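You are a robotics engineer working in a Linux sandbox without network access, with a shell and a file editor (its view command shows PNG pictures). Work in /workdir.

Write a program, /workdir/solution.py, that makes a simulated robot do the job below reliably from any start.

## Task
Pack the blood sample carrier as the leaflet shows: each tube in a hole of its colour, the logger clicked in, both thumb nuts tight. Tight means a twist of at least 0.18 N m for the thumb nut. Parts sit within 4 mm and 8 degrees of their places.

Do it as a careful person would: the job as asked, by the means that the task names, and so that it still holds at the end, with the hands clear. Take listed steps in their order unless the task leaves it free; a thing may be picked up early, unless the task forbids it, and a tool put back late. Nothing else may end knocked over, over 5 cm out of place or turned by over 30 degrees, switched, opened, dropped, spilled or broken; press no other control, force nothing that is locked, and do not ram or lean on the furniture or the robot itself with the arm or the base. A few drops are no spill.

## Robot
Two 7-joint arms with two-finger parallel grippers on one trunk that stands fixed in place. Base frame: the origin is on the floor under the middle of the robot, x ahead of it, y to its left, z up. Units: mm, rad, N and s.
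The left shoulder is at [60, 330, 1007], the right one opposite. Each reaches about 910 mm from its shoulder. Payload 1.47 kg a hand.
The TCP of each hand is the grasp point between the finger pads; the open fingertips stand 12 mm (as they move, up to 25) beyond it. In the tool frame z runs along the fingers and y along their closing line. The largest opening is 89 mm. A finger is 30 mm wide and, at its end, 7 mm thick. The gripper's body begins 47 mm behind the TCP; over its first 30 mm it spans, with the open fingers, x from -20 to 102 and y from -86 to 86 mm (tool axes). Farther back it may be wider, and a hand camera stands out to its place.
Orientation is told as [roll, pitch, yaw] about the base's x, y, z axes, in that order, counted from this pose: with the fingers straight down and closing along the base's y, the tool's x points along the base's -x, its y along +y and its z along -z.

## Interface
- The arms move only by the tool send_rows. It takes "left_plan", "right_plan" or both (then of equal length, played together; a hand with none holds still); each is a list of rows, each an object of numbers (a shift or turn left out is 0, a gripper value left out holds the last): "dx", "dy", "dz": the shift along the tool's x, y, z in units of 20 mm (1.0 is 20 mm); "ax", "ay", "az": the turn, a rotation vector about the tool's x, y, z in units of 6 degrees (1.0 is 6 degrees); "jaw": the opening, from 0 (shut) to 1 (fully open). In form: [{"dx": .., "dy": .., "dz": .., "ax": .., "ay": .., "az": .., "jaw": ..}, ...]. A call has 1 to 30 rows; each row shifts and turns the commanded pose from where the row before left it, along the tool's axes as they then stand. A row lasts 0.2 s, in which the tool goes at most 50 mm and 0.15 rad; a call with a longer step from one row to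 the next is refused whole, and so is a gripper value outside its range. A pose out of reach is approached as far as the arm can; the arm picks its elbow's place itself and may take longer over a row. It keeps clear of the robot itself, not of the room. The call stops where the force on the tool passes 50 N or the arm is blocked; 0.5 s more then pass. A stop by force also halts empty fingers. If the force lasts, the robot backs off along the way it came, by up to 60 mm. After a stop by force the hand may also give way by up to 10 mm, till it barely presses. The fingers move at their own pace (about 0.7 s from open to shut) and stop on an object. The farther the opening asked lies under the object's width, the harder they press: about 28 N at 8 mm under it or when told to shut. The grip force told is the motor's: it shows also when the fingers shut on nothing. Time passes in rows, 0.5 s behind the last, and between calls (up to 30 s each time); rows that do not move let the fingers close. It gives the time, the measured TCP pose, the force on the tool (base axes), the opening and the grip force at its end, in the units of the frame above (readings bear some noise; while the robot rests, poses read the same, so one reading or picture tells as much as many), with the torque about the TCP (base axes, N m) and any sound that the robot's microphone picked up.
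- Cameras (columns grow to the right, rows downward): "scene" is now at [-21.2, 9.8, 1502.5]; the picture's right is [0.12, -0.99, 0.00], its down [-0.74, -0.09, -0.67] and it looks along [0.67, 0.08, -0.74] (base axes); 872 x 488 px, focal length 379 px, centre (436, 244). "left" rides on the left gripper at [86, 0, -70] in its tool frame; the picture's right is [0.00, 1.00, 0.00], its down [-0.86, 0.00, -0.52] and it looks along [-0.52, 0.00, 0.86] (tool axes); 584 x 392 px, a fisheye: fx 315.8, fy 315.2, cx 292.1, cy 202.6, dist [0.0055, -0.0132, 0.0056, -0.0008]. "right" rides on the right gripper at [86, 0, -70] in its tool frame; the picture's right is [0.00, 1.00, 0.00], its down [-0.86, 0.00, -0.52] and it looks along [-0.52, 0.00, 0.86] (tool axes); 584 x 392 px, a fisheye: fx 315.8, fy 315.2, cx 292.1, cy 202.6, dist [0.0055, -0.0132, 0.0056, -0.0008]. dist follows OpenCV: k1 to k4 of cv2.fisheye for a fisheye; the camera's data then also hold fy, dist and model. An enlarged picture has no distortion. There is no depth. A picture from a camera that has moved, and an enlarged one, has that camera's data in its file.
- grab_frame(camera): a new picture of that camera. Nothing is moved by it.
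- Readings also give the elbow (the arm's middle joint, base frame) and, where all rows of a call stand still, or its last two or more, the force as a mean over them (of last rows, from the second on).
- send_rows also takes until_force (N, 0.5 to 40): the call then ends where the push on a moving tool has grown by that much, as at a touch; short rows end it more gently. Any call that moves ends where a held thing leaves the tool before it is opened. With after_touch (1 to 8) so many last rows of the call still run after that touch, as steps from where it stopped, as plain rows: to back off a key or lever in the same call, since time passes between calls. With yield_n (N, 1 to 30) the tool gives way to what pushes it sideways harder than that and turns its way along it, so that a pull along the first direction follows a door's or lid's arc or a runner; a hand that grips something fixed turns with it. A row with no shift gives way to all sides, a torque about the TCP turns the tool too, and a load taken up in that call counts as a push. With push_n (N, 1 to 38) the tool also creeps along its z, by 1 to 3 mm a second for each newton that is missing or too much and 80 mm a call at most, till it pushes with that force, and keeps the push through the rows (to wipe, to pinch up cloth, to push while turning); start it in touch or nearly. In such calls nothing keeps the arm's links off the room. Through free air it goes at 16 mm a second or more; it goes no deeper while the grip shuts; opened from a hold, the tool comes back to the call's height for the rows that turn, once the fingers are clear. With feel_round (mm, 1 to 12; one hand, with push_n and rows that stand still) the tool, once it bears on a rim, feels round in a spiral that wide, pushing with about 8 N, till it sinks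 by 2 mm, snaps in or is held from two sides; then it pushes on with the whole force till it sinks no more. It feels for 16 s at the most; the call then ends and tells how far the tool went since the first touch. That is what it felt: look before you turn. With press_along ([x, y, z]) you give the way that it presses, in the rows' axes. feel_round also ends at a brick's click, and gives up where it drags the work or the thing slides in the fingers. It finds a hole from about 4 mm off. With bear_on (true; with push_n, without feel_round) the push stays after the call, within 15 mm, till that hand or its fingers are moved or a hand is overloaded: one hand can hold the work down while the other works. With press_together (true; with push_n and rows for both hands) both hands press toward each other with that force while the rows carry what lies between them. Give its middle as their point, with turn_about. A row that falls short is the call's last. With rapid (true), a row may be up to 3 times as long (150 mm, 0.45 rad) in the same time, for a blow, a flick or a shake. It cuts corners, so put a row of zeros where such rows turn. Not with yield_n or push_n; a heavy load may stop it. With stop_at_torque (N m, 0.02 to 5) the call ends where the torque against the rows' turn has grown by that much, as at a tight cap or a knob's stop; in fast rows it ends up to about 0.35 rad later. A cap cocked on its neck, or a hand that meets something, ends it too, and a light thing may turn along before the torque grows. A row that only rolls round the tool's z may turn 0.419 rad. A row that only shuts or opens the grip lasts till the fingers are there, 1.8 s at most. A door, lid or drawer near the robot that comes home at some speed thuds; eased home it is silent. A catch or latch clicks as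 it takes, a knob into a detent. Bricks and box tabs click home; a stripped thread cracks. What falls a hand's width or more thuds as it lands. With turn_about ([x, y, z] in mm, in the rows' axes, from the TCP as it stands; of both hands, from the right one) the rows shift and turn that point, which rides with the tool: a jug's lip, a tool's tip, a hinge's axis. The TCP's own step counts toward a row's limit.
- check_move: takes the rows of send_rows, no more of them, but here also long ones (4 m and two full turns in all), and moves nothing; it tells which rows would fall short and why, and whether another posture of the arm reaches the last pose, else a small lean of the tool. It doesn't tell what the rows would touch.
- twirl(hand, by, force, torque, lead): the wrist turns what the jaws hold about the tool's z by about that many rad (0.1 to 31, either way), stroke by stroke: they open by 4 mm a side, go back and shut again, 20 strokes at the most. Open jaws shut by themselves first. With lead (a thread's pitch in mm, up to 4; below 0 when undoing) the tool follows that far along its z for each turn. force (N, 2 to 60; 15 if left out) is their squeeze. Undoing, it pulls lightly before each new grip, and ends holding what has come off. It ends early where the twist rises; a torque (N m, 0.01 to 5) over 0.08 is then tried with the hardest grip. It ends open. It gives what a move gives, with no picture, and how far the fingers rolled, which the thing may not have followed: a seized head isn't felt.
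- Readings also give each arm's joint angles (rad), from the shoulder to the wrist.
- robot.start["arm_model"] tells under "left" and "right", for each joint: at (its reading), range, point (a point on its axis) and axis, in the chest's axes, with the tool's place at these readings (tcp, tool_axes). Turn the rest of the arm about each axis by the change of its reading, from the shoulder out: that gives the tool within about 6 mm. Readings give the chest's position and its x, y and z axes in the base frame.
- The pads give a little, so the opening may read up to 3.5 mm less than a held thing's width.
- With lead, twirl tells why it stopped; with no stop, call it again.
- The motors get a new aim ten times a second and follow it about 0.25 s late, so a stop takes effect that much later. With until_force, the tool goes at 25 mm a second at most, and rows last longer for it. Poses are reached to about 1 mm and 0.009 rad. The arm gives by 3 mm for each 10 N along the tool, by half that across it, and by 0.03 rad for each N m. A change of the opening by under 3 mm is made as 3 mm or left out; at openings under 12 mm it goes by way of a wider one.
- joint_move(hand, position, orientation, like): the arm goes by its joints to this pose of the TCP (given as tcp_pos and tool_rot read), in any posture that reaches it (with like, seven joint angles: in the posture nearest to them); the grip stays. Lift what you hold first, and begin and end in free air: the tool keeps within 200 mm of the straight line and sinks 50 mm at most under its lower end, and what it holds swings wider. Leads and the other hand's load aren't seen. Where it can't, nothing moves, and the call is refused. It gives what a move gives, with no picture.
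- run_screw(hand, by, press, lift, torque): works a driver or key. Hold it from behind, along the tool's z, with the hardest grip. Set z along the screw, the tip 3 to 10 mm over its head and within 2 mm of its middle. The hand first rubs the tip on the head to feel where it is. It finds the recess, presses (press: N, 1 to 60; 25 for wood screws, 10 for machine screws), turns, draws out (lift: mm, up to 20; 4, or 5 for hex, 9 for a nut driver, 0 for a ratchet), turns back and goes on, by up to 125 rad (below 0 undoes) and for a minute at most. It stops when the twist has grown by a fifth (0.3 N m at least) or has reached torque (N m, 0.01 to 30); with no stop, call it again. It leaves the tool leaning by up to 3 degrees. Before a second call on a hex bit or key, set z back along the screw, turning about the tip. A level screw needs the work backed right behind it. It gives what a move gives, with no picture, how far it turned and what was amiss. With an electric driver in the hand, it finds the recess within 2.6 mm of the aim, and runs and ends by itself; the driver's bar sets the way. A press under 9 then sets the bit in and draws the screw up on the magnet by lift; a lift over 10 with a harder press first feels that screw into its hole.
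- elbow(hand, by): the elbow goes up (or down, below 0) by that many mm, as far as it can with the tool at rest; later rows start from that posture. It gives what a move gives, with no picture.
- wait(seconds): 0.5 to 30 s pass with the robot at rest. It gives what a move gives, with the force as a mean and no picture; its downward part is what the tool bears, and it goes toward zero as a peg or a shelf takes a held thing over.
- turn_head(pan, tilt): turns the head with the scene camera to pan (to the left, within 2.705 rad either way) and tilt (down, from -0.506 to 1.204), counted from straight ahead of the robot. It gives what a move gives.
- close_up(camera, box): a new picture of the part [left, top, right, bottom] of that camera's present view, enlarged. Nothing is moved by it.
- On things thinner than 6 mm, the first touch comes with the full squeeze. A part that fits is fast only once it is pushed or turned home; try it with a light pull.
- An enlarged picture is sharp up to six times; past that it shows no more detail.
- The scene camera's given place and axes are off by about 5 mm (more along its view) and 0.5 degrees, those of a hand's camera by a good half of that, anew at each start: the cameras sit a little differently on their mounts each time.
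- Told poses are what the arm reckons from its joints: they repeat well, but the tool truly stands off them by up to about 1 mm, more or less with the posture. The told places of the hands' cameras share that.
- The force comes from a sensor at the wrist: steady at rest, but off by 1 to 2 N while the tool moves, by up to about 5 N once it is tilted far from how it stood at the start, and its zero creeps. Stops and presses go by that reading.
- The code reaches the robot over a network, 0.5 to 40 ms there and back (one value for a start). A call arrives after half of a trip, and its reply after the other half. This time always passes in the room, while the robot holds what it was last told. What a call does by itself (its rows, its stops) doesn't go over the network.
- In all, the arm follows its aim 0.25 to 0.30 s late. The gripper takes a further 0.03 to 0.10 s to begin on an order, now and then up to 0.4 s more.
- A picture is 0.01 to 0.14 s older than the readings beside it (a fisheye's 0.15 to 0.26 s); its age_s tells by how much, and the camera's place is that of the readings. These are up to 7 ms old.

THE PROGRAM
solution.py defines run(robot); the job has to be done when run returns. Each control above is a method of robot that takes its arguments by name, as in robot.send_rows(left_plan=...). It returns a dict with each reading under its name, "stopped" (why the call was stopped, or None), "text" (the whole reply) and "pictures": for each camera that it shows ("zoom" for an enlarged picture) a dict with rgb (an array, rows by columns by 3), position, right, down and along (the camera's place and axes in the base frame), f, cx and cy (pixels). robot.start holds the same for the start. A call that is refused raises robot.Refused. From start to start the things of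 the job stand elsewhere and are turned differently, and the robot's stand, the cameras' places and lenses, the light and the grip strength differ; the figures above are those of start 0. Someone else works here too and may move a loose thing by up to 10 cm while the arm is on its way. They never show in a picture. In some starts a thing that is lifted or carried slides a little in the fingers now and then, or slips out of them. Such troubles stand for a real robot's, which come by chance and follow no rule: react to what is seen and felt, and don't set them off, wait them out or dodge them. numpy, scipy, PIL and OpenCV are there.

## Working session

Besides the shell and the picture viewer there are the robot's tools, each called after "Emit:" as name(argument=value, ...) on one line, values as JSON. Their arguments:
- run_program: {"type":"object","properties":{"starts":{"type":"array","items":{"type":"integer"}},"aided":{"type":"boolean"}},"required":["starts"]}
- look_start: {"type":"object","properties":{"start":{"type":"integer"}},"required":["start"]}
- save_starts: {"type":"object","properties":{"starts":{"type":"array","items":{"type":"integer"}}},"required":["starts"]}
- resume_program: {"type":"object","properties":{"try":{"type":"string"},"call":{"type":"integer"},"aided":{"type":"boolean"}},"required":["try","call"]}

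Start 0 reads:
t: 0.0
left_tcp_pos: [475.8, 355.2, 1029.6]
left_tool_rot: [-0.002, 0.002, 0.002]
left_ft_force: [0.0, 0.0, 0.0]
left_moment: [0.0, 0.0, 0.0]
left_width: 88.8
left_grip_force: 0.1
left_joint angles: [-1.047, -0.339, 0.859, 2.073, 0.265, 1.306, 2.854]
left_elbow: [62.2, 254.0, 1295.0]
right_tcp_pos: [384.5, -76.2, 1094.3]
right_tool_rot: [0.0, 0.0, 0.0]
right_ft_force: [0.0, 0.0, 0.0]
right_moment: [0.0, 0.0, 0.0]
right_width: 88.8
right_grip_force: 0.0
right_joint angles: [0.707, -0.223, -0.038, 1.911, -0.009, 1.452, -2.47]
right_elbow: [51.0, -340.0, 1303.9]
chest position: [-0.0, 0.2, 1007.0]
chest axes: [[1.0, 0.0004, 0.0], [-0.0004, 1.0, 0.0], [0.0, 0.0, 1.0]]
head pan, tilt: [0.12, 0.834]
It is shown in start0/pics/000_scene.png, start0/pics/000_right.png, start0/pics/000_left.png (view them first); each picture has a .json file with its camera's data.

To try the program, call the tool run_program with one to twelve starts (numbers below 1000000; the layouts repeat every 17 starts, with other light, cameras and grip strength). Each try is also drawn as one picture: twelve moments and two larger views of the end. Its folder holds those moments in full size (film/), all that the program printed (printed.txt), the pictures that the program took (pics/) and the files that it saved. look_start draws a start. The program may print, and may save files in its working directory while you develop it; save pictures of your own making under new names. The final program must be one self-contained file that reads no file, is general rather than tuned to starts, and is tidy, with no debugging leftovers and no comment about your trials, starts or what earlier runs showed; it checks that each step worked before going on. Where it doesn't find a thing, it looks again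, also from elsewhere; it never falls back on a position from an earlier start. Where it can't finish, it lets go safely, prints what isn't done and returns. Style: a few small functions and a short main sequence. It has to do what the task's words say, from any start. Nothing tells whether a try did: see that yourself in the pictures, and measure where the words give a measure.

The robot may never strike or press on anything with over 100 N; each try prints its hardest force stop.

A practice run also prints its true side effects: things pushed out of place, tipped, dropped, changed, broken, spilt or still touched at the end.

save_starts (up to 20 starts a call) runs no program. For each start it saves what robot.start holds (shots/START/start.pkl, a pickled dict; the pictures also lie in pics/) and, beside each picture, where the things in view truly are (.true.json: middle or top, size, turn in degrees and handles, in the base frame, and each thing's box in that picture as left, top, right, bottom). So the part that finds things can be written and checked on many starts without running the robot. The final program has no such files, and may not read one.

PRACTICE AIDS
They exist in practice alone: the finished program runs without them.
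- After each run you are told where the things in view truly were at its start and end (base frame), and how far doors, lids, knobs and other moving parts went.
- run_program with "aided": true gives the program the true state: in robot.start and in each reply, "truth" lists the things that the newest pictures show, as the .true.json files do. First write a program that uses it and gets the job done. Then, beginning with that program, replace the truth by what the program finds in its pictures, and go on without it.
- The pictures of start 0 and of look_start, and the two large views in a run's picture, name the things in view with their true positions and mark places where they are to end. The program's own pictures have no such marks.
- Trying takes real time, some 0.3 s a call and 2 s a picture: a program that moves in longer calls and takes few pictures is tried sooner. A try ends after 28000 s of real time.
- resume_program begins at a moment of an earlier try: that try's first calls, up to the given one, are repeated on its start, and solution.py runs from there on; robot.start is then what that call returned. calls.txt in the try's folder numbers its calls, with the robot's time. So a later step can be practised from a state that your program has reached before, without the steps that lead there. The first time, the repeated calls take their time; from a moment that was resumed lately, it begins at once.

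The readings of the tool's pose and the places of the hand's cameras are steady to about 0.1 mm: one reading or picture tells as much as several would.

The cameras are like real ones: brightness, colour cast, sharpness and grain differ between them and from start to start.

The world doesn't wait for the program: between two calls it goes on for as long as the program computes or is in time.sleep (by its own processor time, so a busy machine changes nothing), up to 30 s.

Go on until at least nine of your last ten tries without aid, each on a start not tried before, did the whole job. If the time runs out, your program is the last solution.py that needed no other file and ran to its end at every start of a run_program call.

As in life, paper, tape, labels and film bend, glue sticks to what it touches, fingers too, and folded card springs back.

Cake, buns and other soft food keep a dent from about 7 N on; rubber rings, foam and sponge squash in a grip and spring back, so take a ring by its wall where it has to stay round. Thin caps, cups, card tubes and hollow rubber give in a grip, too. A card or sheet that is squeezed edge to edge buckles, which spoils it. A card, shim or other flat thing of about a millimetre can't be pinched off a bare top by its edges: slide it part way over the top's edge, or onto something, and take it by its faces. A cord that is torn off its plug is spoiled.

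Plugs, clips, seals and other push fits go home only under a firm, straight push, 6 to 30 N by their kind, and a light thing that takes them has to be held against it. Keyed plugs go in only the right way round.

```bash
cd /workdir; ls -laR . | head -50; cat start0/pics/*.json; nproc; free -g; python3 -V; python3 -c "import cv2, scipy, numpy; print(cv2.__version__, scipy.__version__, numpy.__version__)"
```

```text
.:
total 16
drwxr-xr-x  4 agent agent 4096 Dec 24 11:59 .
drwxr-xr-x 22 root  root  4096 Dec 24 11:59 ..
drwxr-xr-x  2 agent agent 4096 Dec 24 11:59 pics
drwxr-xr-x  3 agent agent 4096 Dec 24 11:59 start0

./pics:
total 8
drwxr-xr-x 2 agent agent 4096 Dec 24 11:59 .
drwxr-xr-x 4 agent agent 4096 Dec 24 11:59 ..

./start0:
total 12
drwxr-xr-x 3 agent agent 4096 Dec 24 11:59 .
drwxr-xr-x 4 agent agent 4096 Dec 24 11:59 ..
drwxr-xr-x 2 agent agent 4096 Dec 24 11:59 pics

./start0/pics:
total 1280
drwxr-xr-x 2 agent agent   4096 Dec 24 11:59 .
drwxr-xr-x 3 agent agent   4096 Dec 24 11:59 ..
-rw-r--r-- 1 agent agent    272 Jan  1  1970 000_left.json
-rw-r--r-- 1 agent agent 307704 Jan  1  1970 000_left.png
-rw-r--r-- 1 agent agent    269 Jan  1  1970 000_right.json
-rw-r--r-- 1 agent agent 335428 Jan  1  1970 000_right.png
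-rw-r--r-- 1 agent agent    194 Jan  1  1970 000_scene.json
-rw-r--r-- 1 agent agent 640433 Jan  1  1970 000_scene.png
{"position": [389.4, 354.5, 1098.6], "right": [-0.0012, 1.0, -0.0023], "down": [0.8565, 0.0023, 0.5161], "along": [0.5161, -0.0013, -0.8565], "f": 315.8, "cx": 292.1, "cy": 202.6, "fy": 315.2, "dist": [0.0055, -0.0132, 0.0056, -0.0008], "model": "fisheye", "age_s": 0.165}{"position": [297.6, -75.6, 1164.0], "right": [-0.001, 1.0, 0.0003], "down": [0.8556, 0.0007, 0.5175], "along": [0.5175, 0.0008, -0.8556], "f": 315.8, "cx": 292.1, "cy": 202.6, "fy": 315.2, "dist": [0.0055, -0.0132, 0.0056, -0.0008], "model": "fisheye", "age_s": 0.233}{"position": [-21.2, 9.8, 1502.5], "right": [0.1207, -0.9927, 0.0], "down": [-0.7353, -0.0894, -0.6718], "along": [0.6669, 0.0811, -0.7407], "f": 379.4, "cx": 436.0, "cy": 244.0, "age_s": 0.094}2
               total        used        free      shared  buff/cache   available
Mem:               3           0           3           0           0           3
Swap:              0           0           0
Python 3.13.15
4.12.0 1.16.1 2.3.5
```

View /workdir/start0/pics/000_scene.png

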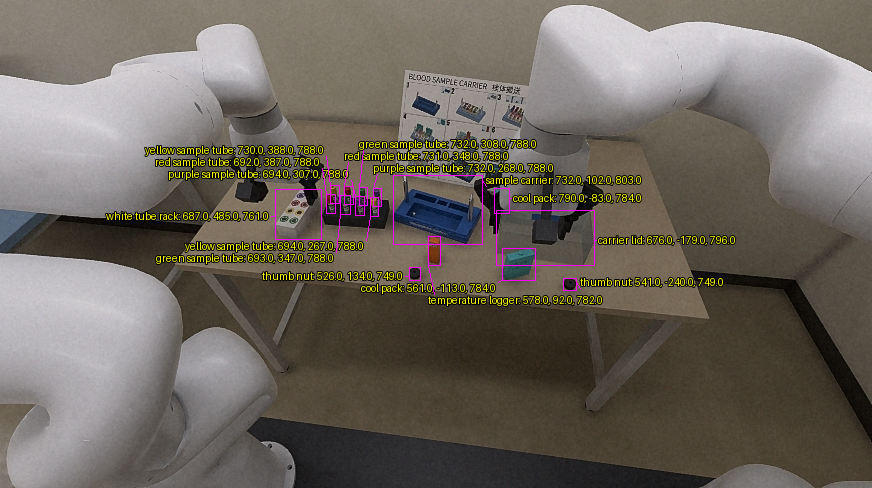

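View /workdir/start0/pics/000_right.png

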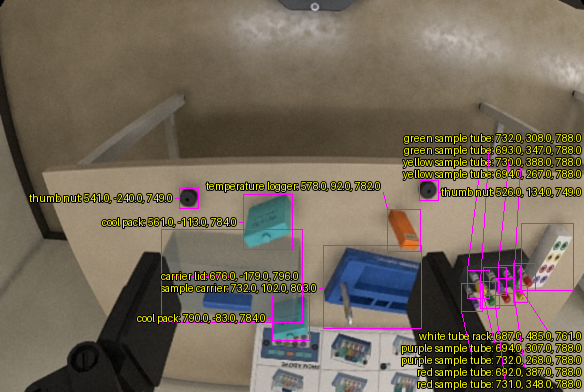

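View /workdir/start0/pics/000_left.png

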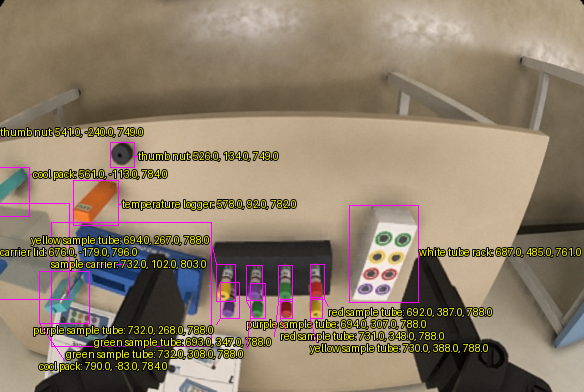

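Emit:
save_starts(starts=[0,1,2,3,4,5,6,7,8,9,10,11,12,13,14,15,16])

```text
shots/0: start.pkl, pics/000_scene.true.json, pics/000_right.true.json, pics/000_left.true.json
shots/1: start.pkl, pics/000_scene.true.json, pics/000_right.true.json, pics/000_left.true.json
shots/2: start.pkl, pics/000_scene.true.json, pics/000_right.true.json, pics/000_left.true.json
shots/3: start.pkl, pics/000_scene.true.json, pics/000_right.true.json, pics/000_left.true.json
shots/4: start.pkl, pics/000_scene.true.json, pics/000_right.true.json, pics/000_left.true.json
shots/5: start.pkl, pics/000_scene.true.json, pics/000_right.true.json, pics/000_left.true.json
shots/6: start.pkl, pics/000_scene.true.json, pics/000_right.true.json, pics/000_left.true.json
shots/7: start.pkl, pics/000_scene.true.json, pics/000_right.true.json, pics/000_left.true.json
shots/8: start.pkl, pics/000_scene.true.json, pics/000_right.true.json, pics/000_left.true.json
shots/9: start.pkl, pics/000_scene.true.json, pics/000_right.true.json, pics/000_left.true.json
shots/10: start.pkl, pics/000_scene.true.json, pics/000_right.true.json, pics/000_left.true.json
shots/11: start.pkl, pics/000_scene.true.json, pics/000_right.true.json, pics/000_left.true.json
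shots/12: start.pkl, pics/000_scene.true.json, pics/000_right.true.json, pics/000_left.true.json
shots/13: start.pkl, pics/000_scene.true.json, pics/000_right.true.json, pics/000_left.true.json
shots/14: start.pkl, pics/000_scene.true.json, pics/000_right.true.json, pics/000_left.true.json
shots/15: start.pkl, pics/000_scene.true.json, pics/000_right.true.json, pics/000_left.true.json
shots/16: start.pkl, pics/000_scene.true.json, pics/000_right.true.json, pics/000_left.true.json
```

Emit:
look_start(start=1)

```text
t: 0.0
left_tcp_pos: [410.9, 213.4, 1024.6]
left_tool_rot: [0.0, 0.0, 0.002]
left_ft_force: [0.0, 0.0, 0.0]
left_moment: [0.0, 0.0, 0.0]
left_width: 88.8
left_grip_force: 0.1
left_joint angles: [0.658, -0.386, -0.286, 2.239, -0.112, 1.276, -2.716]
left_elbow: [19.0, 381.2, 1297.1]
right_tcp_pos: [370.1, -127.7, 1084.0]
right_tool_rot: [0.002, 0.0, 0.0]
right_ft_force: [0.0, 0.0, 0.0]
right_moment: [0.0, 0.0, 0.0]
right_width: 88.8
right_grip_force: 0.1
right_joint angles: [1.054, -0.4, -0.38, 2.066, -0.145, 1.45, -2.423]
right_elbow: [43.0, -399.9, 1296.1]
chest position: [-0.2, 0.1, 1006.9]
chest axes: [[1.0, 0.0004, 0.0], [-0.0004, 1.0, 0.0], [0.0, 0.0, 1.0]]
head pan, tilt: [-0.278, 0.873]
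pictures: runs/002_start1/pics/000_scene.png, runs/002_start1/pics/000_right.png, runs/002_start1/pics/000_left.png
```

```bash
cd /workdir; cat shots/0/pics/000_scene.true.json; echo; python3 -c "
import pickle
d=pickle.load(open('shots/0/start.pkl','rb'))
for k,v in d.items():
    if k=='pictures':
        for c,p in v.items(): print(c,{a:(b.shape if hasattr(b,'shape') and a=='rgb' else b) for a,b in p.items()})
    else: print(k,repr(v))
"
```

```text
{"time_s": 0.0, "things": [{"name": "sample carrier", "centre": [732.0, 102.0, 803.0], "size": [220.0, 120.0, 126.0], "yaw": -106.0, "tilt": 0, "foot_top_z": [740.0, 866.0], "box": [393, 175, 482, 244]}, {"name": "white tube rack", "centre": [687.0, 485.0, 761.0], "size": [146.0, 56.0, 42.0], "yaw": 174.0, "tilt": 0, "foot_top_z": [740.0, 782.0], "box": [275, 189, 321, 239]}, {"name": "carrier lid", "centre": [676.0, -179.0, 796.0], "size": [220.0, 120.0, 113.0], "yaw": -95.0, "tilt": 0, "foot_top_z": [740.0, 853.0], "box": [496, 210, 594, 265]}, {"name": "purple sample tube", "centre": [694.0, 307.0, 788.0], "size": [16.0, 16.0, 84.0], "yaw": -89.0, "tilt": 0, "foot_top_z": [746.0, 830.0], "box": [355, 196, 364, 215]}, {"name": "purple sample tube", "centre": [732.0, 268.0, 788.0], "size": [16.0, 16.0, 84.0], "yaw": -89.0, "tilt": 0, "foot_top_z": [746.0, 830.0], "box": [373, 188, 381, 206]}, {"name": "red sample tube", "centre": [692.0, 387.0, 788.0], "size": [16.0, 16.0, 84.0], "yaw": -39.0, "tilt": 0, "foot_top_z": [746.0, 830.0], "box": [326, 194, 335, 213]}, {"name": "red sample tube", "centre": [731.0, 348.0, 788.0], "size": [16.0, 16.0, 84.0], "yaw": -39.0, "tilt": 0, "foot_top_z": [746.0, 830.0], "box": [344, 186, 353, 204]}, {"name": "yellow sample tube", "centre": [694.0, 267.0, 788.0], "size": [16.0, 16.0,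 84.0], "yaw": -114.0, "tilt": 0, "foot_top_z": [746.0, 830.0], "box": [370, 197, 378, 216]}, {"name": "yellow sample tube", "centre": [730.0, 388.0, 788.0], "size": [16.0, 16.0, 84.0], "yaw": -114.0, "tilt": 0, "foot_top_z": [746.0, 830.0], "box": [330, 185, 339, 203]}, {"name": "green sample tube", "centre": [693.0, 347.0, 788.0], "size": [16.0, 16.0, 84.0], "yaw": -64.0, "tilt": 0, "foot_top_z": [746.0, 830.0], "box": [340, 195, 350, 214]}, {"name": "green sample tube", "centre": [732.0, 308.0, 788.0], "size": [16.0, 16.0, 84.0], "yaw": -64.0, "tilt": 0, "foot_top_z": [746.0, 830.0], "box": [359, 187, 367, 205]}, {"name": "cool pack", "centre": [790.0, -83.0, 784.0], "size": [64.0, 20.0, 88.0], "yaw": -69.0, "tilt": 0, "foot_top_z": [740.0, 828.0], "box": [494, 188, 509, 213]}, {"name": "cool pack", "centre": [561.0, -113.0, 784.0], "size": [64.0, 20.0, 88.0], "yaw": 114.0, "tilt": 0, "foot_top_z": [740.0, 828.0], "box": [502, 248, 535, 280]}, {"name": "temperature logger", "centre": [578.0, 92.0, 782.0], "size": [26.0, 16.0, 84.0], "yaw": -103.0, "tilt": 0, "foot_top_z": [740.0, 824.0], "box": [428, 236, 440, 265]}, {"name": "thumb nut", "centre": [541.0, -240.0, 749.0], "size": [28.0, 28.0, 18.0], "yaw": 73.0, "tilt": 0, "foot_top_z": [740.0, 758.0], "box": [563, 278, 576, 290]}, {"name": "thumb nut", "centre": [526.0, 134.0, 749.0], "size": [28.0, 28.0, 18.0], "yaw": -121.0, "tilt": 0, "foot_top_z": [740.0, 758.0], "box": [409, 267, 420, 280]}]}
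stopped None
text 't: 0.0\nleft_tcp_pos: [475.8, 355.2, 1029.6]\nleft_tool_rot: [-0.002, 0.002, 0.002]\nleft_ft_force: [0.0, 0.0, 0.0]\nleft_moment: [0.0, 0.0, 0.0]\nleft_width: 88.8\nleft_grip_force: 0.1\nleft_joint angles: [-1.047, -0.339, 0.859, 2.073, 0.265, 1.306, 2.854]\nleft_elbow: [62.2, 254.0, 1295.0]\nright_tcp_pos: [384.5, -76.2, 1094.3]\nright_tool_rot: [0.0, 0.0, 0.0]\nright_ft_force: [0.0, 0.0, 0.0]\nright_moment: [0.0, 0.0, 0.0]\nright_width: 88.8\nright_grip_force: 0.0\nright_joint angles: [0.707, -0.223, -0.038, 1.911, -0.009, 1.452, -2.47]\nright_elbow: [51.0, -340.0, 1303.9]\nchest position: [-0.0, 0.2, 1007.0]\nchest axes: [[1.0, 0.0004, 0.0], [-0.0004, 1.0, 0.0], [0.0, 0.0, 1.0]]\nhead pan, tilt: [0.12, 0.834]'
t 0.0
left_tcp_pos [475.8, 355.2, 1029.6]
left_tool_rot [-0.002, 0.002, 0.002]
left_ft_force [0.0, 0.0, 0.0]
left_moment [0.0, 0.0, 0.0]
left_width 88.8
left_grip_force 0.1
left_joint angles [-1.047, -0.339, 0.859, 2.073, 0.265, 1.306, 2.854]
left_elbow [62.2, 254.0, 1295.0]
right_tcp_pos [384.5, -76.2, 1094.3]
right_tool_rot [0.0, 0.0, 0.0]
right_ft_force [0.0, 0.0, 0.0]
right_moment [0.0, 0.0, 0.0]
right_width 88.8
right_grip_force 0.0
right_joint angles [0.707, -0.223, -0.038, 1.911, -0.009, 1.452, -2.47]
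right_elbow [51.0, -340.0, 1303.9]
chest position [-0.0, 0.2, 1007.0]
chest axes [[1.0, 0.0004, 0.0], [-0.0004, 1.0, 0.0], [0.0, 0.0, 1.0]]
head pan, tilt [0.12, 0.834]
scene {'position': array([ -21.2,    9.8, 1502.5]), 'right': array([ 0.1207, -0.9927,  0.    ]), 'down': array([-0.7353, -0.0894, -0.6718]), 'along': array([ 0.6669,  0.0811, -0.7407]), 'f': 379.4, 'cx': 436.0, 'cy': 244.0, 'age_s': 0.094, 'rgb': (488, 872, 3)}
right {'position': array([ 297.6,  -75.6, 1164. ]), 'right': array([-1.e-03,  1.e+00,  3.e-04]), 'down': array([8.556e-01, 7.000e-04, 5.175e-01]), 'along': array([ 5.175e-01,  8.000e-04, -8.556e-01]), 'f': 315.8, 'cx': 292.1, 'cy': 202.6, 'fy': 315.2, 'dist': array([ 0.0055, -0.0132,  0.0056, -0.0008]), 'model': 'fisheye', 'age_s': 0.233, 'rgb': (392, 584, 3)}
left {'position': array([ 389.4,  354.5, 1098.6]), 'right': array([-0.0012,  1.    , -0.0023]), 'down': array([0.8565, 0.0023, 0.5161]), 'along': array([ 0.5161, -0.0013, -0.8565]), 'f': 315.8, 'cx': 292.1, 'cy': 202.6, 'fy': 315.2, 'dist': array([ 0.0055, -0.0132,  0.0056, -0.0008]), 'model': 'fisheye', 'age_s': 0.165, 'rgb': (392, 584, 3)}
arm_model {'left': {'at': [-1.04685, -0.33859, 0.85818, 2.07293, 0.26581, 1.30586, 2.85326], 'range': [[-3.05433, 3.05433], [-2.02458, 2.05949], [-3.05433, 3.05433], [-0.05236, 3.15905], [-3.05433, 3.05433], [-1.65806, 3.10669], [-3.05433, 3.05433]], 'point': [[60.0, 330.0, 0.0], [60.0, 330.0, 0.0], [11.3, 245.7, 276.4], [61.9, 253.9, 287.8], [403.3, 334.2, 269.7], [403.3, 334.2, 269.7], [476.0, 355.6, 172.5]], 'axis': [[0.0, 0.0, -1.0], [-0.8659, 0.5003, 0.0], [0.1662, 0.2877, -0.9432], [-0.2091, 0.945, 0.2514], [-0.9247, -0.2747, 0.2635], [-0.2853, 0.9584, -0.0022], [0.0011, 0.0026, 1.0]], 'slides': [False, False, False, False, False, False, False], 'tcp':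 [475.8, 355.3, 22.7], 'tool_axes': [[-1.0, -0.0009, 0.0011], [-0.0009, 1.0, -0.0026], [-0.0011, -0.0026, -1.0]]}, 'right': {'at': [0.70756, -0.22288, -0.0377, 1.91166, -0.0089, 1.45211, -2.46999], 'range': [[-3.05433, 3.05433], [-2.02458, 2.05949], [-3.05433, 3.05433], [-0.05236, 3.15905], [-3.05433, 3.05433], [-1.65806, 3.10669], [-3.05433, 3.05433]], 'point': [[60.0, -330.0, 0.0], [60.0, -330.0, 0.0], [10.8, -372.1, 285.7], [50.9, -340.4, 297.3], [324.7, -123.5, 334.0], [324.7, -123.5, 334.0], [384.3, -76.2, 237.0]], 'axis': [[0.0, 0.0, 1.0], [-0.65, 0.7599, 0.0], [-0.168, -0.1437, 0.9752], [-0.6216, 0.7833, 0.0083], [0.7773, 0.618, -0.1177], [-0.6224, 0.7827, -0.0004], [0.0007, 0.0001, -1.0]], 'slides': [False, False, False, False, False, False, False], 'tcp': [384.4, -76.2, 87.2], 'tool_axes': [[-1.0, -0.0002, -0.0007], [-0.0002, 1.0, 0.0001], [0.0007, 0.0001, -1.0]]}}
```

View /workdir/runs/002_start1/pics/000_scene.png

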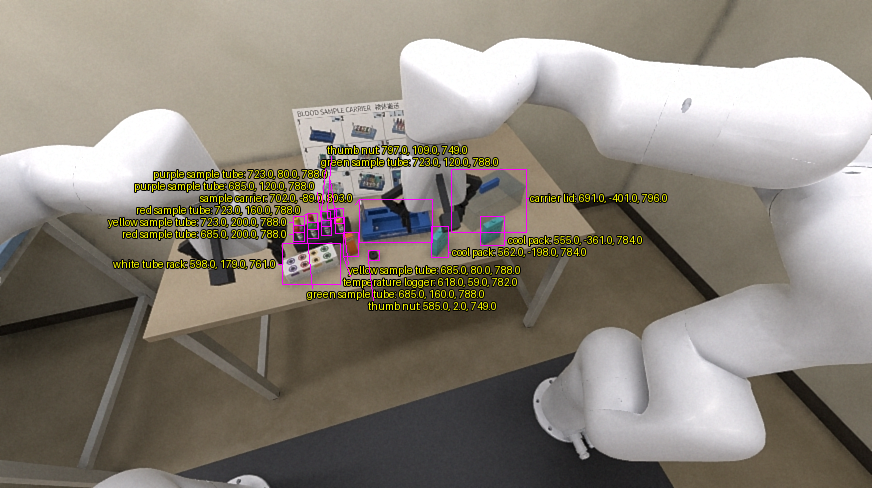

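```bash
cd /workdir; cat > lay.py <<'E'
import json,pickle,numpy as np,cv2
ims=[]
for s in range(17):
    th={}
    for c in ['scene','left','right']:
        for t in json.load(open(f'shots/{s}/pics/000_{c}.true.json'))['things']:
            th[(t['name'],tuple(t['centre']))]=t
    d=pickle.load(open(f'shots/{s}/start.pkl','rb'))
    print(s,len(th),d['left_tcp_pos'],d['right_tcp_pos'],d['head pan, tilt'],d['chest position'],d['left_joint angles'],d['right_joint angles'])
    im=np.full((420,900,3),255,np.uint8)
    def P(x,y): return (int(450-y*0.7),int(400-(x-400)*0.7))
    for (n,c),t in th.items():
        if 'sample tube' not in n: print('   ',n,c,t['size'],t['yaw'],t['foot_top_z'])
        a=np.radians(t['yaw']);u=np.array([np.cos(a),np.sin(a)]);v=np.array([-u[1],u[0]])
        pts=[np.array(c[:2])+i*u*t['size'][0]/2+j*v*t['size'][1]/2 for i,j in[(1,1),(1,-1),(-1,-1),(-1,1)]]
        col={'sample carrier':(255,0,0),'white tube rack':(100,100,100),'carrier lid':(200,200,0),'cool pack':(150,200,0),'temperature logger':(0,128,255),'thumb nut':(0,0,0),'purple sample tube':(200,0,150),'red sample tube':(0,0,255),'yellow sample tube':(0,220,220),'green sample tube':(0,160,0)}[n]
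        cv2.polylines(im,[np.array([P(*p) for p in pts])],True,col,2)
        cv2.line(im,P(*c[:2]),P(*(np.array(c[:2])+u*t['size'][0]/2)),col,1)
    cv2.putText(im,str(s),(10,30),0,1,(0,0,0),2)
    for x in range(400,1000,100): cv2.putText(im,str(x),(860,P(x,0)[1]),0,.4,(0,0,0))
    cv2.line(im,P(400,0),P(420,0),(0,0,0));cv2.line(im,P(400,330),P(420,330),(0,0,0));cv2.line(im,P(400,-330),P(420,-330),(0,0,0))
    cv2.rectangle(im,(0,0),(899,419),(0,0,0))
    ims.append(im)
ims.append(ims[0]*0)
cv2.imwrite('lay.png',cv2.resize(np.vstack([np.hstack(ims[i:i+3]) for i in range(0,18,3)]),None,fx=.7,fy=.7,interpolation=cv2.INTER_AREA))
E
python3 lay.py > lay.txt; grep -v '^   ' lay.txt; grep 'sample carrier' lay.txt; grep 'rack' lay.txt; grep lid lay.txt
```

```text
0 16 [475.8, 355.2, 1029.6] [384.5, -76.2, 1094.3] [0.12, 0.834] [-0.0, 0.2, 1007.0] [-1.047, -0.339, 0.859, 2.073, 0.265, 1.306, 2.854] [0.707, -0.223, -0.038, 1.911, -0.009, 1.452, -2.47]
1 16 [410.9, 213.4, 1024.6] [370.1, -127.7, 1084.0] [-0.278, 0.873] [-0.2, 0.1, 1006.9] [0.658, -0.386, -0.286, 2.239, -0.112, 1.276, -2.716] [1.054, -0.4, -0.38, 2.066, -0.145, 1.45, -2.423]
2 16 [297.1, 652.9, 1070.4] [376.9, -107.2, 1096.5] [0.03, 0.85] [0.0, 0.0, 1006.9] [-0.48, -0.291, -0.391, 2.019, -0.112, 1.393, 2.306] [0.885, -0.314, -0.225, 1.981, -0.068, 1.466, -2.461]
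3 16 [324.2, 630.5, 1050.0] [444.9, -127.1, 1054.5] [-0.066, 0.848] [0.2, 0.1, 1007.1] [-0.166, -0.328, -0.583, 2.073, -0.183, 1.349, 2.456] [0.817, -0.159, -0.305, 1.953, -0.049, 1.34, -2.616]
4 16 [399.9, 233.6, 1036.1] [483.9, -99.8, 990.6] [-0.192, 0.88] [-0.1, 0.0, 1007.1] [1.419, -0.737, -0.838, 2.224, -0.525, 1.478, -2.354] [0.407, 0.028, 0.091, 1.941, -0.003, 1.175, -2.642]
5 16 [305.6, 645.9, 1053.5] [444.0, -130.9, 1011.1] [-0.038, 0.826] [0.0, 0.0, 1007.0] [-0.407, -0.298, -0.435, 2.068, -0.127, 1.349, 2.347] [0.937, -0.164, -0.428, 2.075, -0.072, 1.216, -2.602]
6 16 [490.2, 391.4, 1069.9] [457.9, -64.8, 1028.3] [-0.086, 0.836] [-0.0, 0.1, 1007.0] [-1.389, -0.365, 1.052, 1.901, 0.316, 1.435, 2.733] [-0.066, 0.0, 0.654, 1.864, -0.002, 1.279, -2.553]
7 16 [588.1, 308.5, 1018.1] [427.5, -175.9, 1008.8] [-0.225, 0.74] [-0.0, -0.3, 1007.0] [2.073, -0.586, -1.695, 1.651, -0.588, 1.435, -2.697] [1.435, -0.45, -0.887, 2.18, -0.36, 1.276, -2.435]
8 16 [570.2, 340.4, 998.8] [378.5, -102.0, 1067.8] [0.145, 0.648] [0.0, 0.1, 1007.0] [1.932, -0.89, -1.433, 1.742, -0.876, 1.567, -2.56] [0.855, -0.302, -0.197, 2.054, -0.061, 1.386, -2.463]
9 16 [303.4, 647.9, 1042.4] [454.6, -87.7, 1005.9] [0.183, 0.857] [-0.0, -0.2, 1007.1] [-0.578, -0.279, -0.297, 2.098, -0.084, 1.312, 2.299] [0.452, -0.045, 0.096, 1.979, 0.005, 1.206, -2.595]
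10 16 [429.8, 171.7, 1002.4] [377.7, -104.9, 1085.1] [-0.192, 0.827] [-0.0, -0.1, 1007.1] [0.681, -0.255, -0.25, 2.196, -0.068, 1.196, -2.679] [0.867, -0.309, -0.209, 2.009, -0.063, 1.435, -2.464]
11 16 [475.9, 635.4, 1040.3] [427.2, -298.4, 1048.4] [-0.024, 0.642] [-0.0, 0.0, 1006.8] [-0.415, 0.131, -0.236, 1.677, 0.031, 1.339, 2.487] [1.091, -0.579, -0.775, 2.161, -0.398, 1.429, -2.679]
12 16 [471.8, 296.0, 996.6] [441.7, -137.5, 1023.1] [0.017, 0.826] [-0.1, 0.1, 1006.9] [1.335, -0.496, -1.068, 2.152, -0.452, 1.274, -2.679] [1.456, -0.283, -0.883, 2.058, -0.229, 1.274, -2.484]
13 16 [417.5, 199.6, 1011.6] [464.6, -261.7, 1012.8] [-0.031, 0.848] [-0.0, 0.0, 1007.1] [0.665, -0.339, -0.274, 2.241, -0.098, 1.23, -2.705] [1.531, -0.628, -1.093, 2.112, -0.56, 1.384, -2.494]
14 16 [420.4, 302.7, 1029.0] [450.0, -108.2, 1029.8] [0.049, 0.819] [0.0, -0.0, 1007.0] [0.958, -0.555, -0.705, 2.238, -0.358, 1.358, -2.73] [0.525, -0.101, -0.007, 1.972, 0.0, 1.271, -2.625]
15 16 [404.6, 225.2, 1081.0] [375.3, -111.2, 1085.9] [-0.096, 0.836] [-0.1, 0.1, 1007.0] [0.635, -0.421, -0.269, 2.107, -0.11, 1.44, -2.74] [0.84, -0.326, -0.192, 2.023, -0.061, 1.44, -2.477]
16 16 [304.4, 647.6, 1096.4] [381.2, -87.8, 1062.8] [-0.106, 0.693] [0.3, 0.0, 1007.1] [-0.276, -0.309, -0.532, 1.937, -0.155, 1.473, 2.37] [0.792, -0.264, -0.127, 2.037, -0.033, 1.367, -2.466]
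    sample carrier (732.0, 102.0, 803.0) [220.0, 120.0, 126.0] -106.0 [740.0, 866.0]
    sample carrier (702.0, -89.0, 803.0) [220.0, 120.0, 126.0] -95.0 [740.0, 866.0]
    sample carrier (696.0, 58.0, 803.0) [220.0, 120.0, 126.0] 3.0 [740.0, 866.0]
    sample carrier (714.0, 9.0, 803.0) [220.0, 120.0, 126.0] -95.0 [740.0, 866.0]
    sample carrier (665.0, -26.0, 803.0) [220.0, 120.0, 126.0] -84.0 [740.0, 866.0]
    sample carrier (710.0, 8.0, 803.0) [220.0, 120.0, 126.0] -80.0 [740.0, 866.0]
    sample carrier (682.0, 46.0, 803.0) [220.0, 120.0, 126.0] -90.0 [740.0, 866.0]
    sample carrier (697.0, -26.0, 803.0) [220.0, 120.0, 126.0] -109.0 [740.0, 866.0]
    sample carrier (612.0, -96.0, 803.0) [220.0, 120.0, 126.0] -91.0 [740.0, 866.0]
    sample carrier (696.0, 102.0, 803.0) [220.0, 120.0, 126.0] -69.0 [740.0, 866.0]
    sample carrier (719.0, -94.0, 803.0) [220.0, 120.0, 126.0] -102.0 [740.0, 866.0]
    sample carrier (675.0, -106.0, 803.0) [220.0, 120.0, 126.0] -89.0 [740.0, 866.0]
    sample carrier (660.0, 27.0, 803.0) [220.0, 120.0, 126.0] -91.0 [740.0, 866.0]
    sample carrier (697.0, -50.0, 803.0) [220.0, 120.0, 126.0] 116.0 [740.0, 866.0]
    sample carrier (675.0, 87.0, 803.0) [220.0, 120.0, 126.0] -92.0 [740.0, 866.0]
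    sample carrier (730.0, -61.0, 803.0) [220.0, 120.0, 126.0] -107.0 [740.0, 866.0]
    sample carrier (725.0, 94.0, 803.0) [220.0, 120.0, 126.0] -99.0 [740.0, 866.0]
    white tube rack (687.0, 485.0, 761.0) [146.0, 56.0, 42.0] 174.0 [740.0, 782.0]
    white tube rack (598.0, 179.0, 761.0) [146.0, 56.0, 42.0] -78.0 [740.0, 782.0]
    white tube rack (576.0, 285.0, 761.0) [146.0, 56.0, 42.0] -90.0 [740.0, 782.0]
    white tube rack (594.0, 365.0, 761.0) [146.0, 56.0, 42.0] 112.0 [740.0, 782.0]
    white tube rack (551.0, 216.0, 761.0) [146.0, 56.0, 42.0] 82.0 [740.0, 782.0]
    white tube rack (550.0, 278.0, 761.0) [146.0, 56.0, 42.0] -80.0 [740.0, 782.0]
    white tube rack (560.0, 250.0, 761.0) [146.0, 56.0, 42.0] -109.0 [740.0, 782.0]
    white tube rack (579.0, 245.0, 761.0) [146.0, 56.0, 42.0] 86.0 [740.0, 782.0]
    white tube rack (732.0, 83.0, 761.0) [146.0, 56.0, 42.0] -174.0 [740.0, 782.0]
    white tube rack (564.0, 403.0, 761.0) [146.0, 56.0, 42.0] -108.0 [740.0, 782.0]
    white tube rack (603.0, 176.0, 761.0) [146.0, 56.0, 42.0] 111.0 [740.0, 782.0]
    white tube rack (579.0, 150.0, 761.0) [146.0, 56.0, 42.0] -92.0 [740.0, 782.0]
    white tube rack (549.0, 295.0, 761.0) [146.0, 56.0, 42.0] -91.0 [740.0, 782.0]
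    white tube rack (575.0, 196.0, 761.0) [146.0, 56.0, 42.0] 107.0 [740.0, 782.0]
    white tube rack (640.0, 327.0, 761.0) [146.0, 56.0, 42.0] 63.0 [740.0, 782.0]
    white tube rack (609.0, 286.0, 761.0) [146.0, 56.0, 42.0] 86.0 [740.0, 782.0]
    white tube rack (564.0, 338.0, 761.0) [146.0, 56.0, 42.0] 72.0 [740.0, 782.0]
    carrier lid (676.0, -179.0, 796.0) [220.0, 120.0, 113.0] -95.0 [740.0, 853.0]
    carrier lid (691.0, -401.0, 796.0) [220.0, 120.0, 113.0] 109.0 [740.0, 853.0]
    carrier lid (724.0, -228.0, 796.0) [220.0, 120.0, 113.0] -109.0 [740.0, 853.0]
    carrier lid (743.0, -261.0, 796.0) [220.0, 120.0, 113.0] -100.0 [740.0, 853.0]
    carrier lid (676.0, -331.0, 796.0) [220.0, 120.0, 113.0] 95.0 [740.0, 853.0]
    carrier lid (685.0, -394.0, 796.0) [220.0, 120.0, 113.0] 167.0 [740.0, 853.0]
    carrier lid (696.0, -279.0, 796.0) [220.0, 120.0, 113.0] 98.0 [740.0, 853.0]
    carrier lid (678.0, -330.0, 796.0) [220.0, 120.0, 113.0] 85.0 [740.0, 853.0]
    carrier lid (775.0, -351.0, 796.0) [220.0, 120.0, 113.0] 0.0 [740.0, 853.0]
    carrier lid (722.0, -181.0, 796.0) [220.0, 120.0, 113.0] -78.0 [740.0, 853.0]
    carrier lid (690.0, -330.0, 796.0) [220.0, 120.0, 113.0] 23.0 [740.0, 853.0]
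    carrier lid (650.0, -356.0, 796.0) [220.0, 120.0, 113.0] 91.0 [740.0, 853.0]
    carrier lid (753.0, -288.0, 796.0) [220.0, 120.0, 113.0] 148.0 [740.0, 853.0]
    carrier lid (747.0, -318.0, 796.0) [220.0, 120.0, 113.0] -94.0 [740.0, 853.0]
    carrier lid (663.0, -157.0, 796.0) [220.0, 120.0, 113.0] -88.0 [740.0, 853.0]
    carrier lid (753.0, -349.0, 796.0) [220.0, 120.0, 113.0] 170.0 [740.0, 853.0]
    carrier lid (757.0, -190.0, 796.0) [220.0, 120.0, 113.0] 89.0 [740.0, 853.0]
```

View /workdir/lay.png

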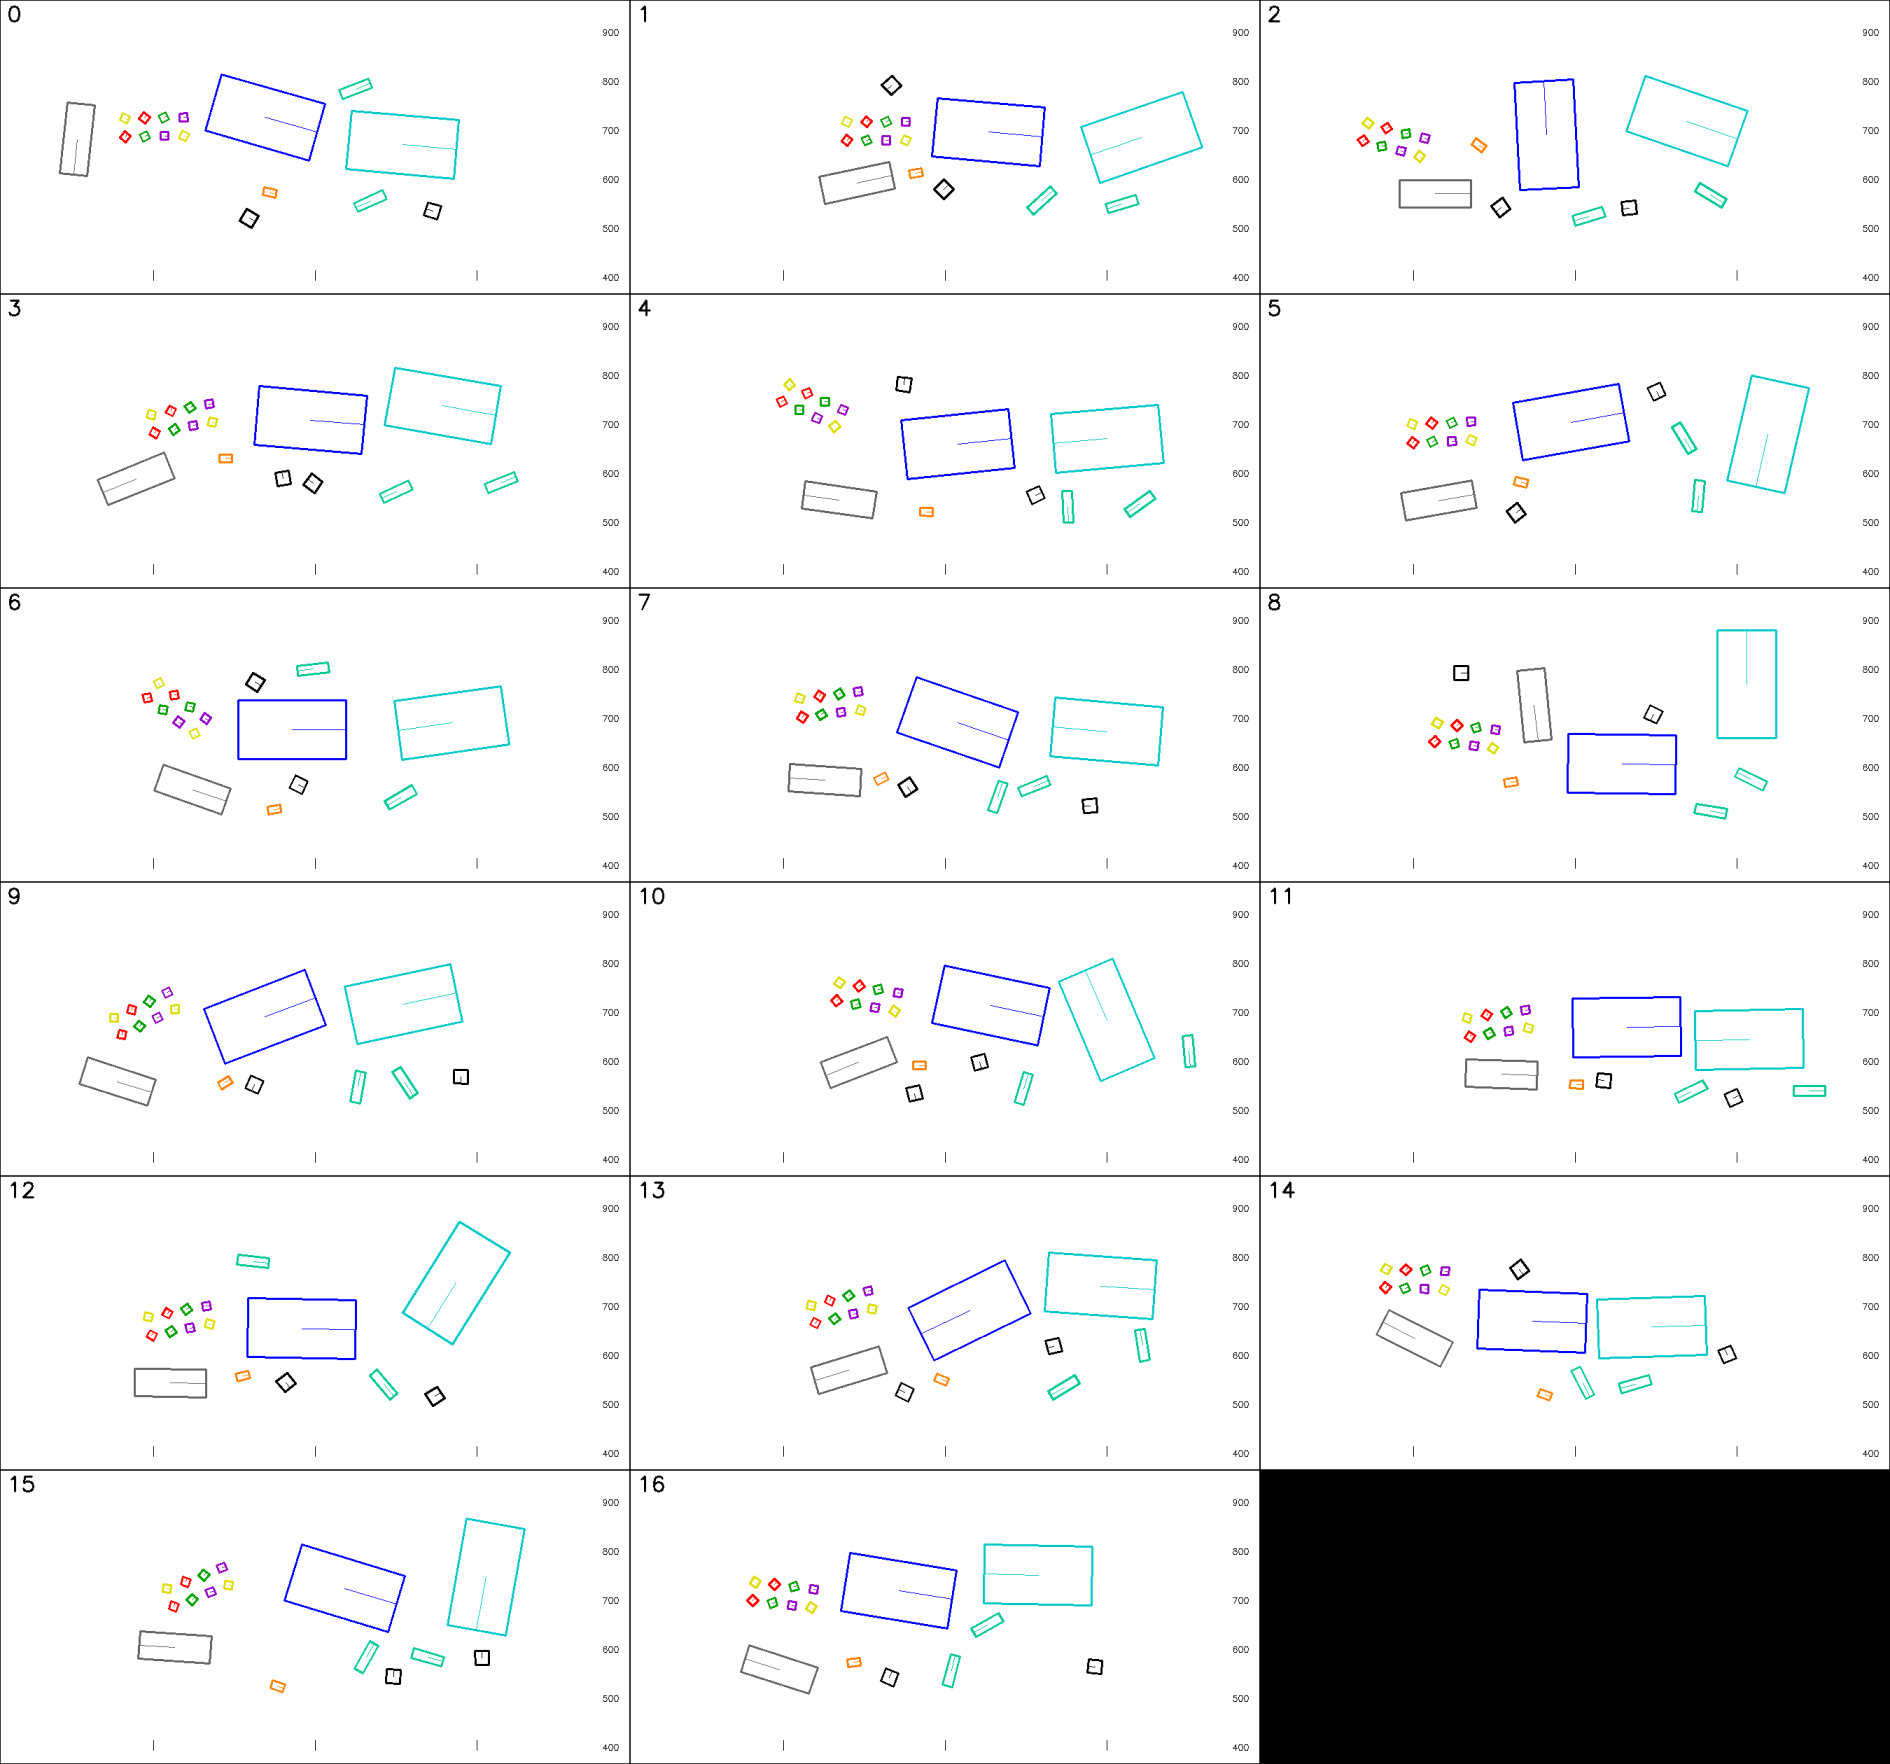

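```bash
cd /workdir; cat > base.py <<'E'
import numpy as np, cv2, pickle, json
from scipy.spatial.transform import Rotation as Rot
R0 = np.diag([-1.0, 1.0, -1.0])
def rpy2R(rpy): return Rot.from_euler('xyz', rpy).as_matrix() @ R0
def R2rpy(R): return Rot.from_matrix(R @ R0).as_euler('xyz')
class Bot:
    def __init__(s, robot):
        s.r = robot; s.last = robot.start
    def call(s, name, **kw):
        out = getattr(s.r, name)(**kw)
        if 'left_tcp_pos' in out: s.last = out
        return out
    def pose(s, h): return np.array(s.last[h+'_tcp_pos'], float), rpy2R(s.last[h+'_tool_rot'])
    def rows(s, h, p, R, step=45, jaw=None, rstep=0.14):
        p0, Ra = s.pose(h)
        rv = Rot.from_matrix(Ra.T @ R).as_rotvec()
        n = max(1, int(np.ceil(max(np.linalg.norm(p-p0)/step, np.linalg.norm(rv)/rstep))))
        out = []
        for i in range(n):
            Ri = Ra @ Rot.from_rotvec(rv*i/n).as_matrix()
            d = Ri.T @ (p-p0)/n/20; a = np.degrees(rv/n)/6
            row = dict(dx=d[0], dy=d[1], dz=d[2], ax=a[0], ay=a[1], az=a[2])
            row = {k: float(v) for k, v in row.items()}
            if jaw is not None: row['jaw'] = jaw
            out.append(row)
        return out
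    def move(s, h, p, R, step=45, jaw=None, **kw):
        rows = s.rows(h, np.array(p, float), R, step, jaw)
        for i in range(0, len(rows), 30):
            out = s.call('send_rows', **{h+'_plan': rows[i:i+30]}, **kw)
            if out['stopped']: print('stopped', out['stopped']); break
        return out
E
cat base.py > solution.py; cat >> solution.py <<'E'
def run(robot):
    b = Bot(robot)
    print([a for a in dir(robot) if not a.startswith('_')])
    o = b.move('right', [450, -500, 1100], rpy2R([0,0,0]))
    print(o['text']); print(o.keys(), o['pictures'].keys())
    o = b.move('left', [450, 560, 1100], rpy2R([0,0,0]))
    o = b.call('turn_head', pan=0.0, tilt=0.75)
    print(o['text']); print(o.keys(), o['pictures'].keys())
    o = b.call('grab_frame', camera='scene')
    print(o['text']); print(o.keys(), o['pictures'].keys())
    o = b.call('close_up', camera='scene', box=[330, 90, 530, 230])
    print(o['text']); print({k: (v.shape if k=='rgb' else v) for k, v in o['pictures']['zoom'].items()})
    o = b.call('close_up', camera='scene', box=[200, 170, 700, 340])
    print(o['text']); print({k: (v.shape if k=='rgb' else v) for k, v in o['pictures']['zoom'].items()})
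    o = b.move('left', [650, 90, 1000], rpy2R([0,-0.5,0]))
    print(o['text'])
    o = b.call('grab_frame', camera='left')
    o = b.call('close_up', camera='left', box=[142, 100, 442, 392])
    print(o['text']); print({k: (v.shape if k=='rgb' else v) for k, v in o['pictures']['zoom'].items()})
E
```

```text
(no output)
```

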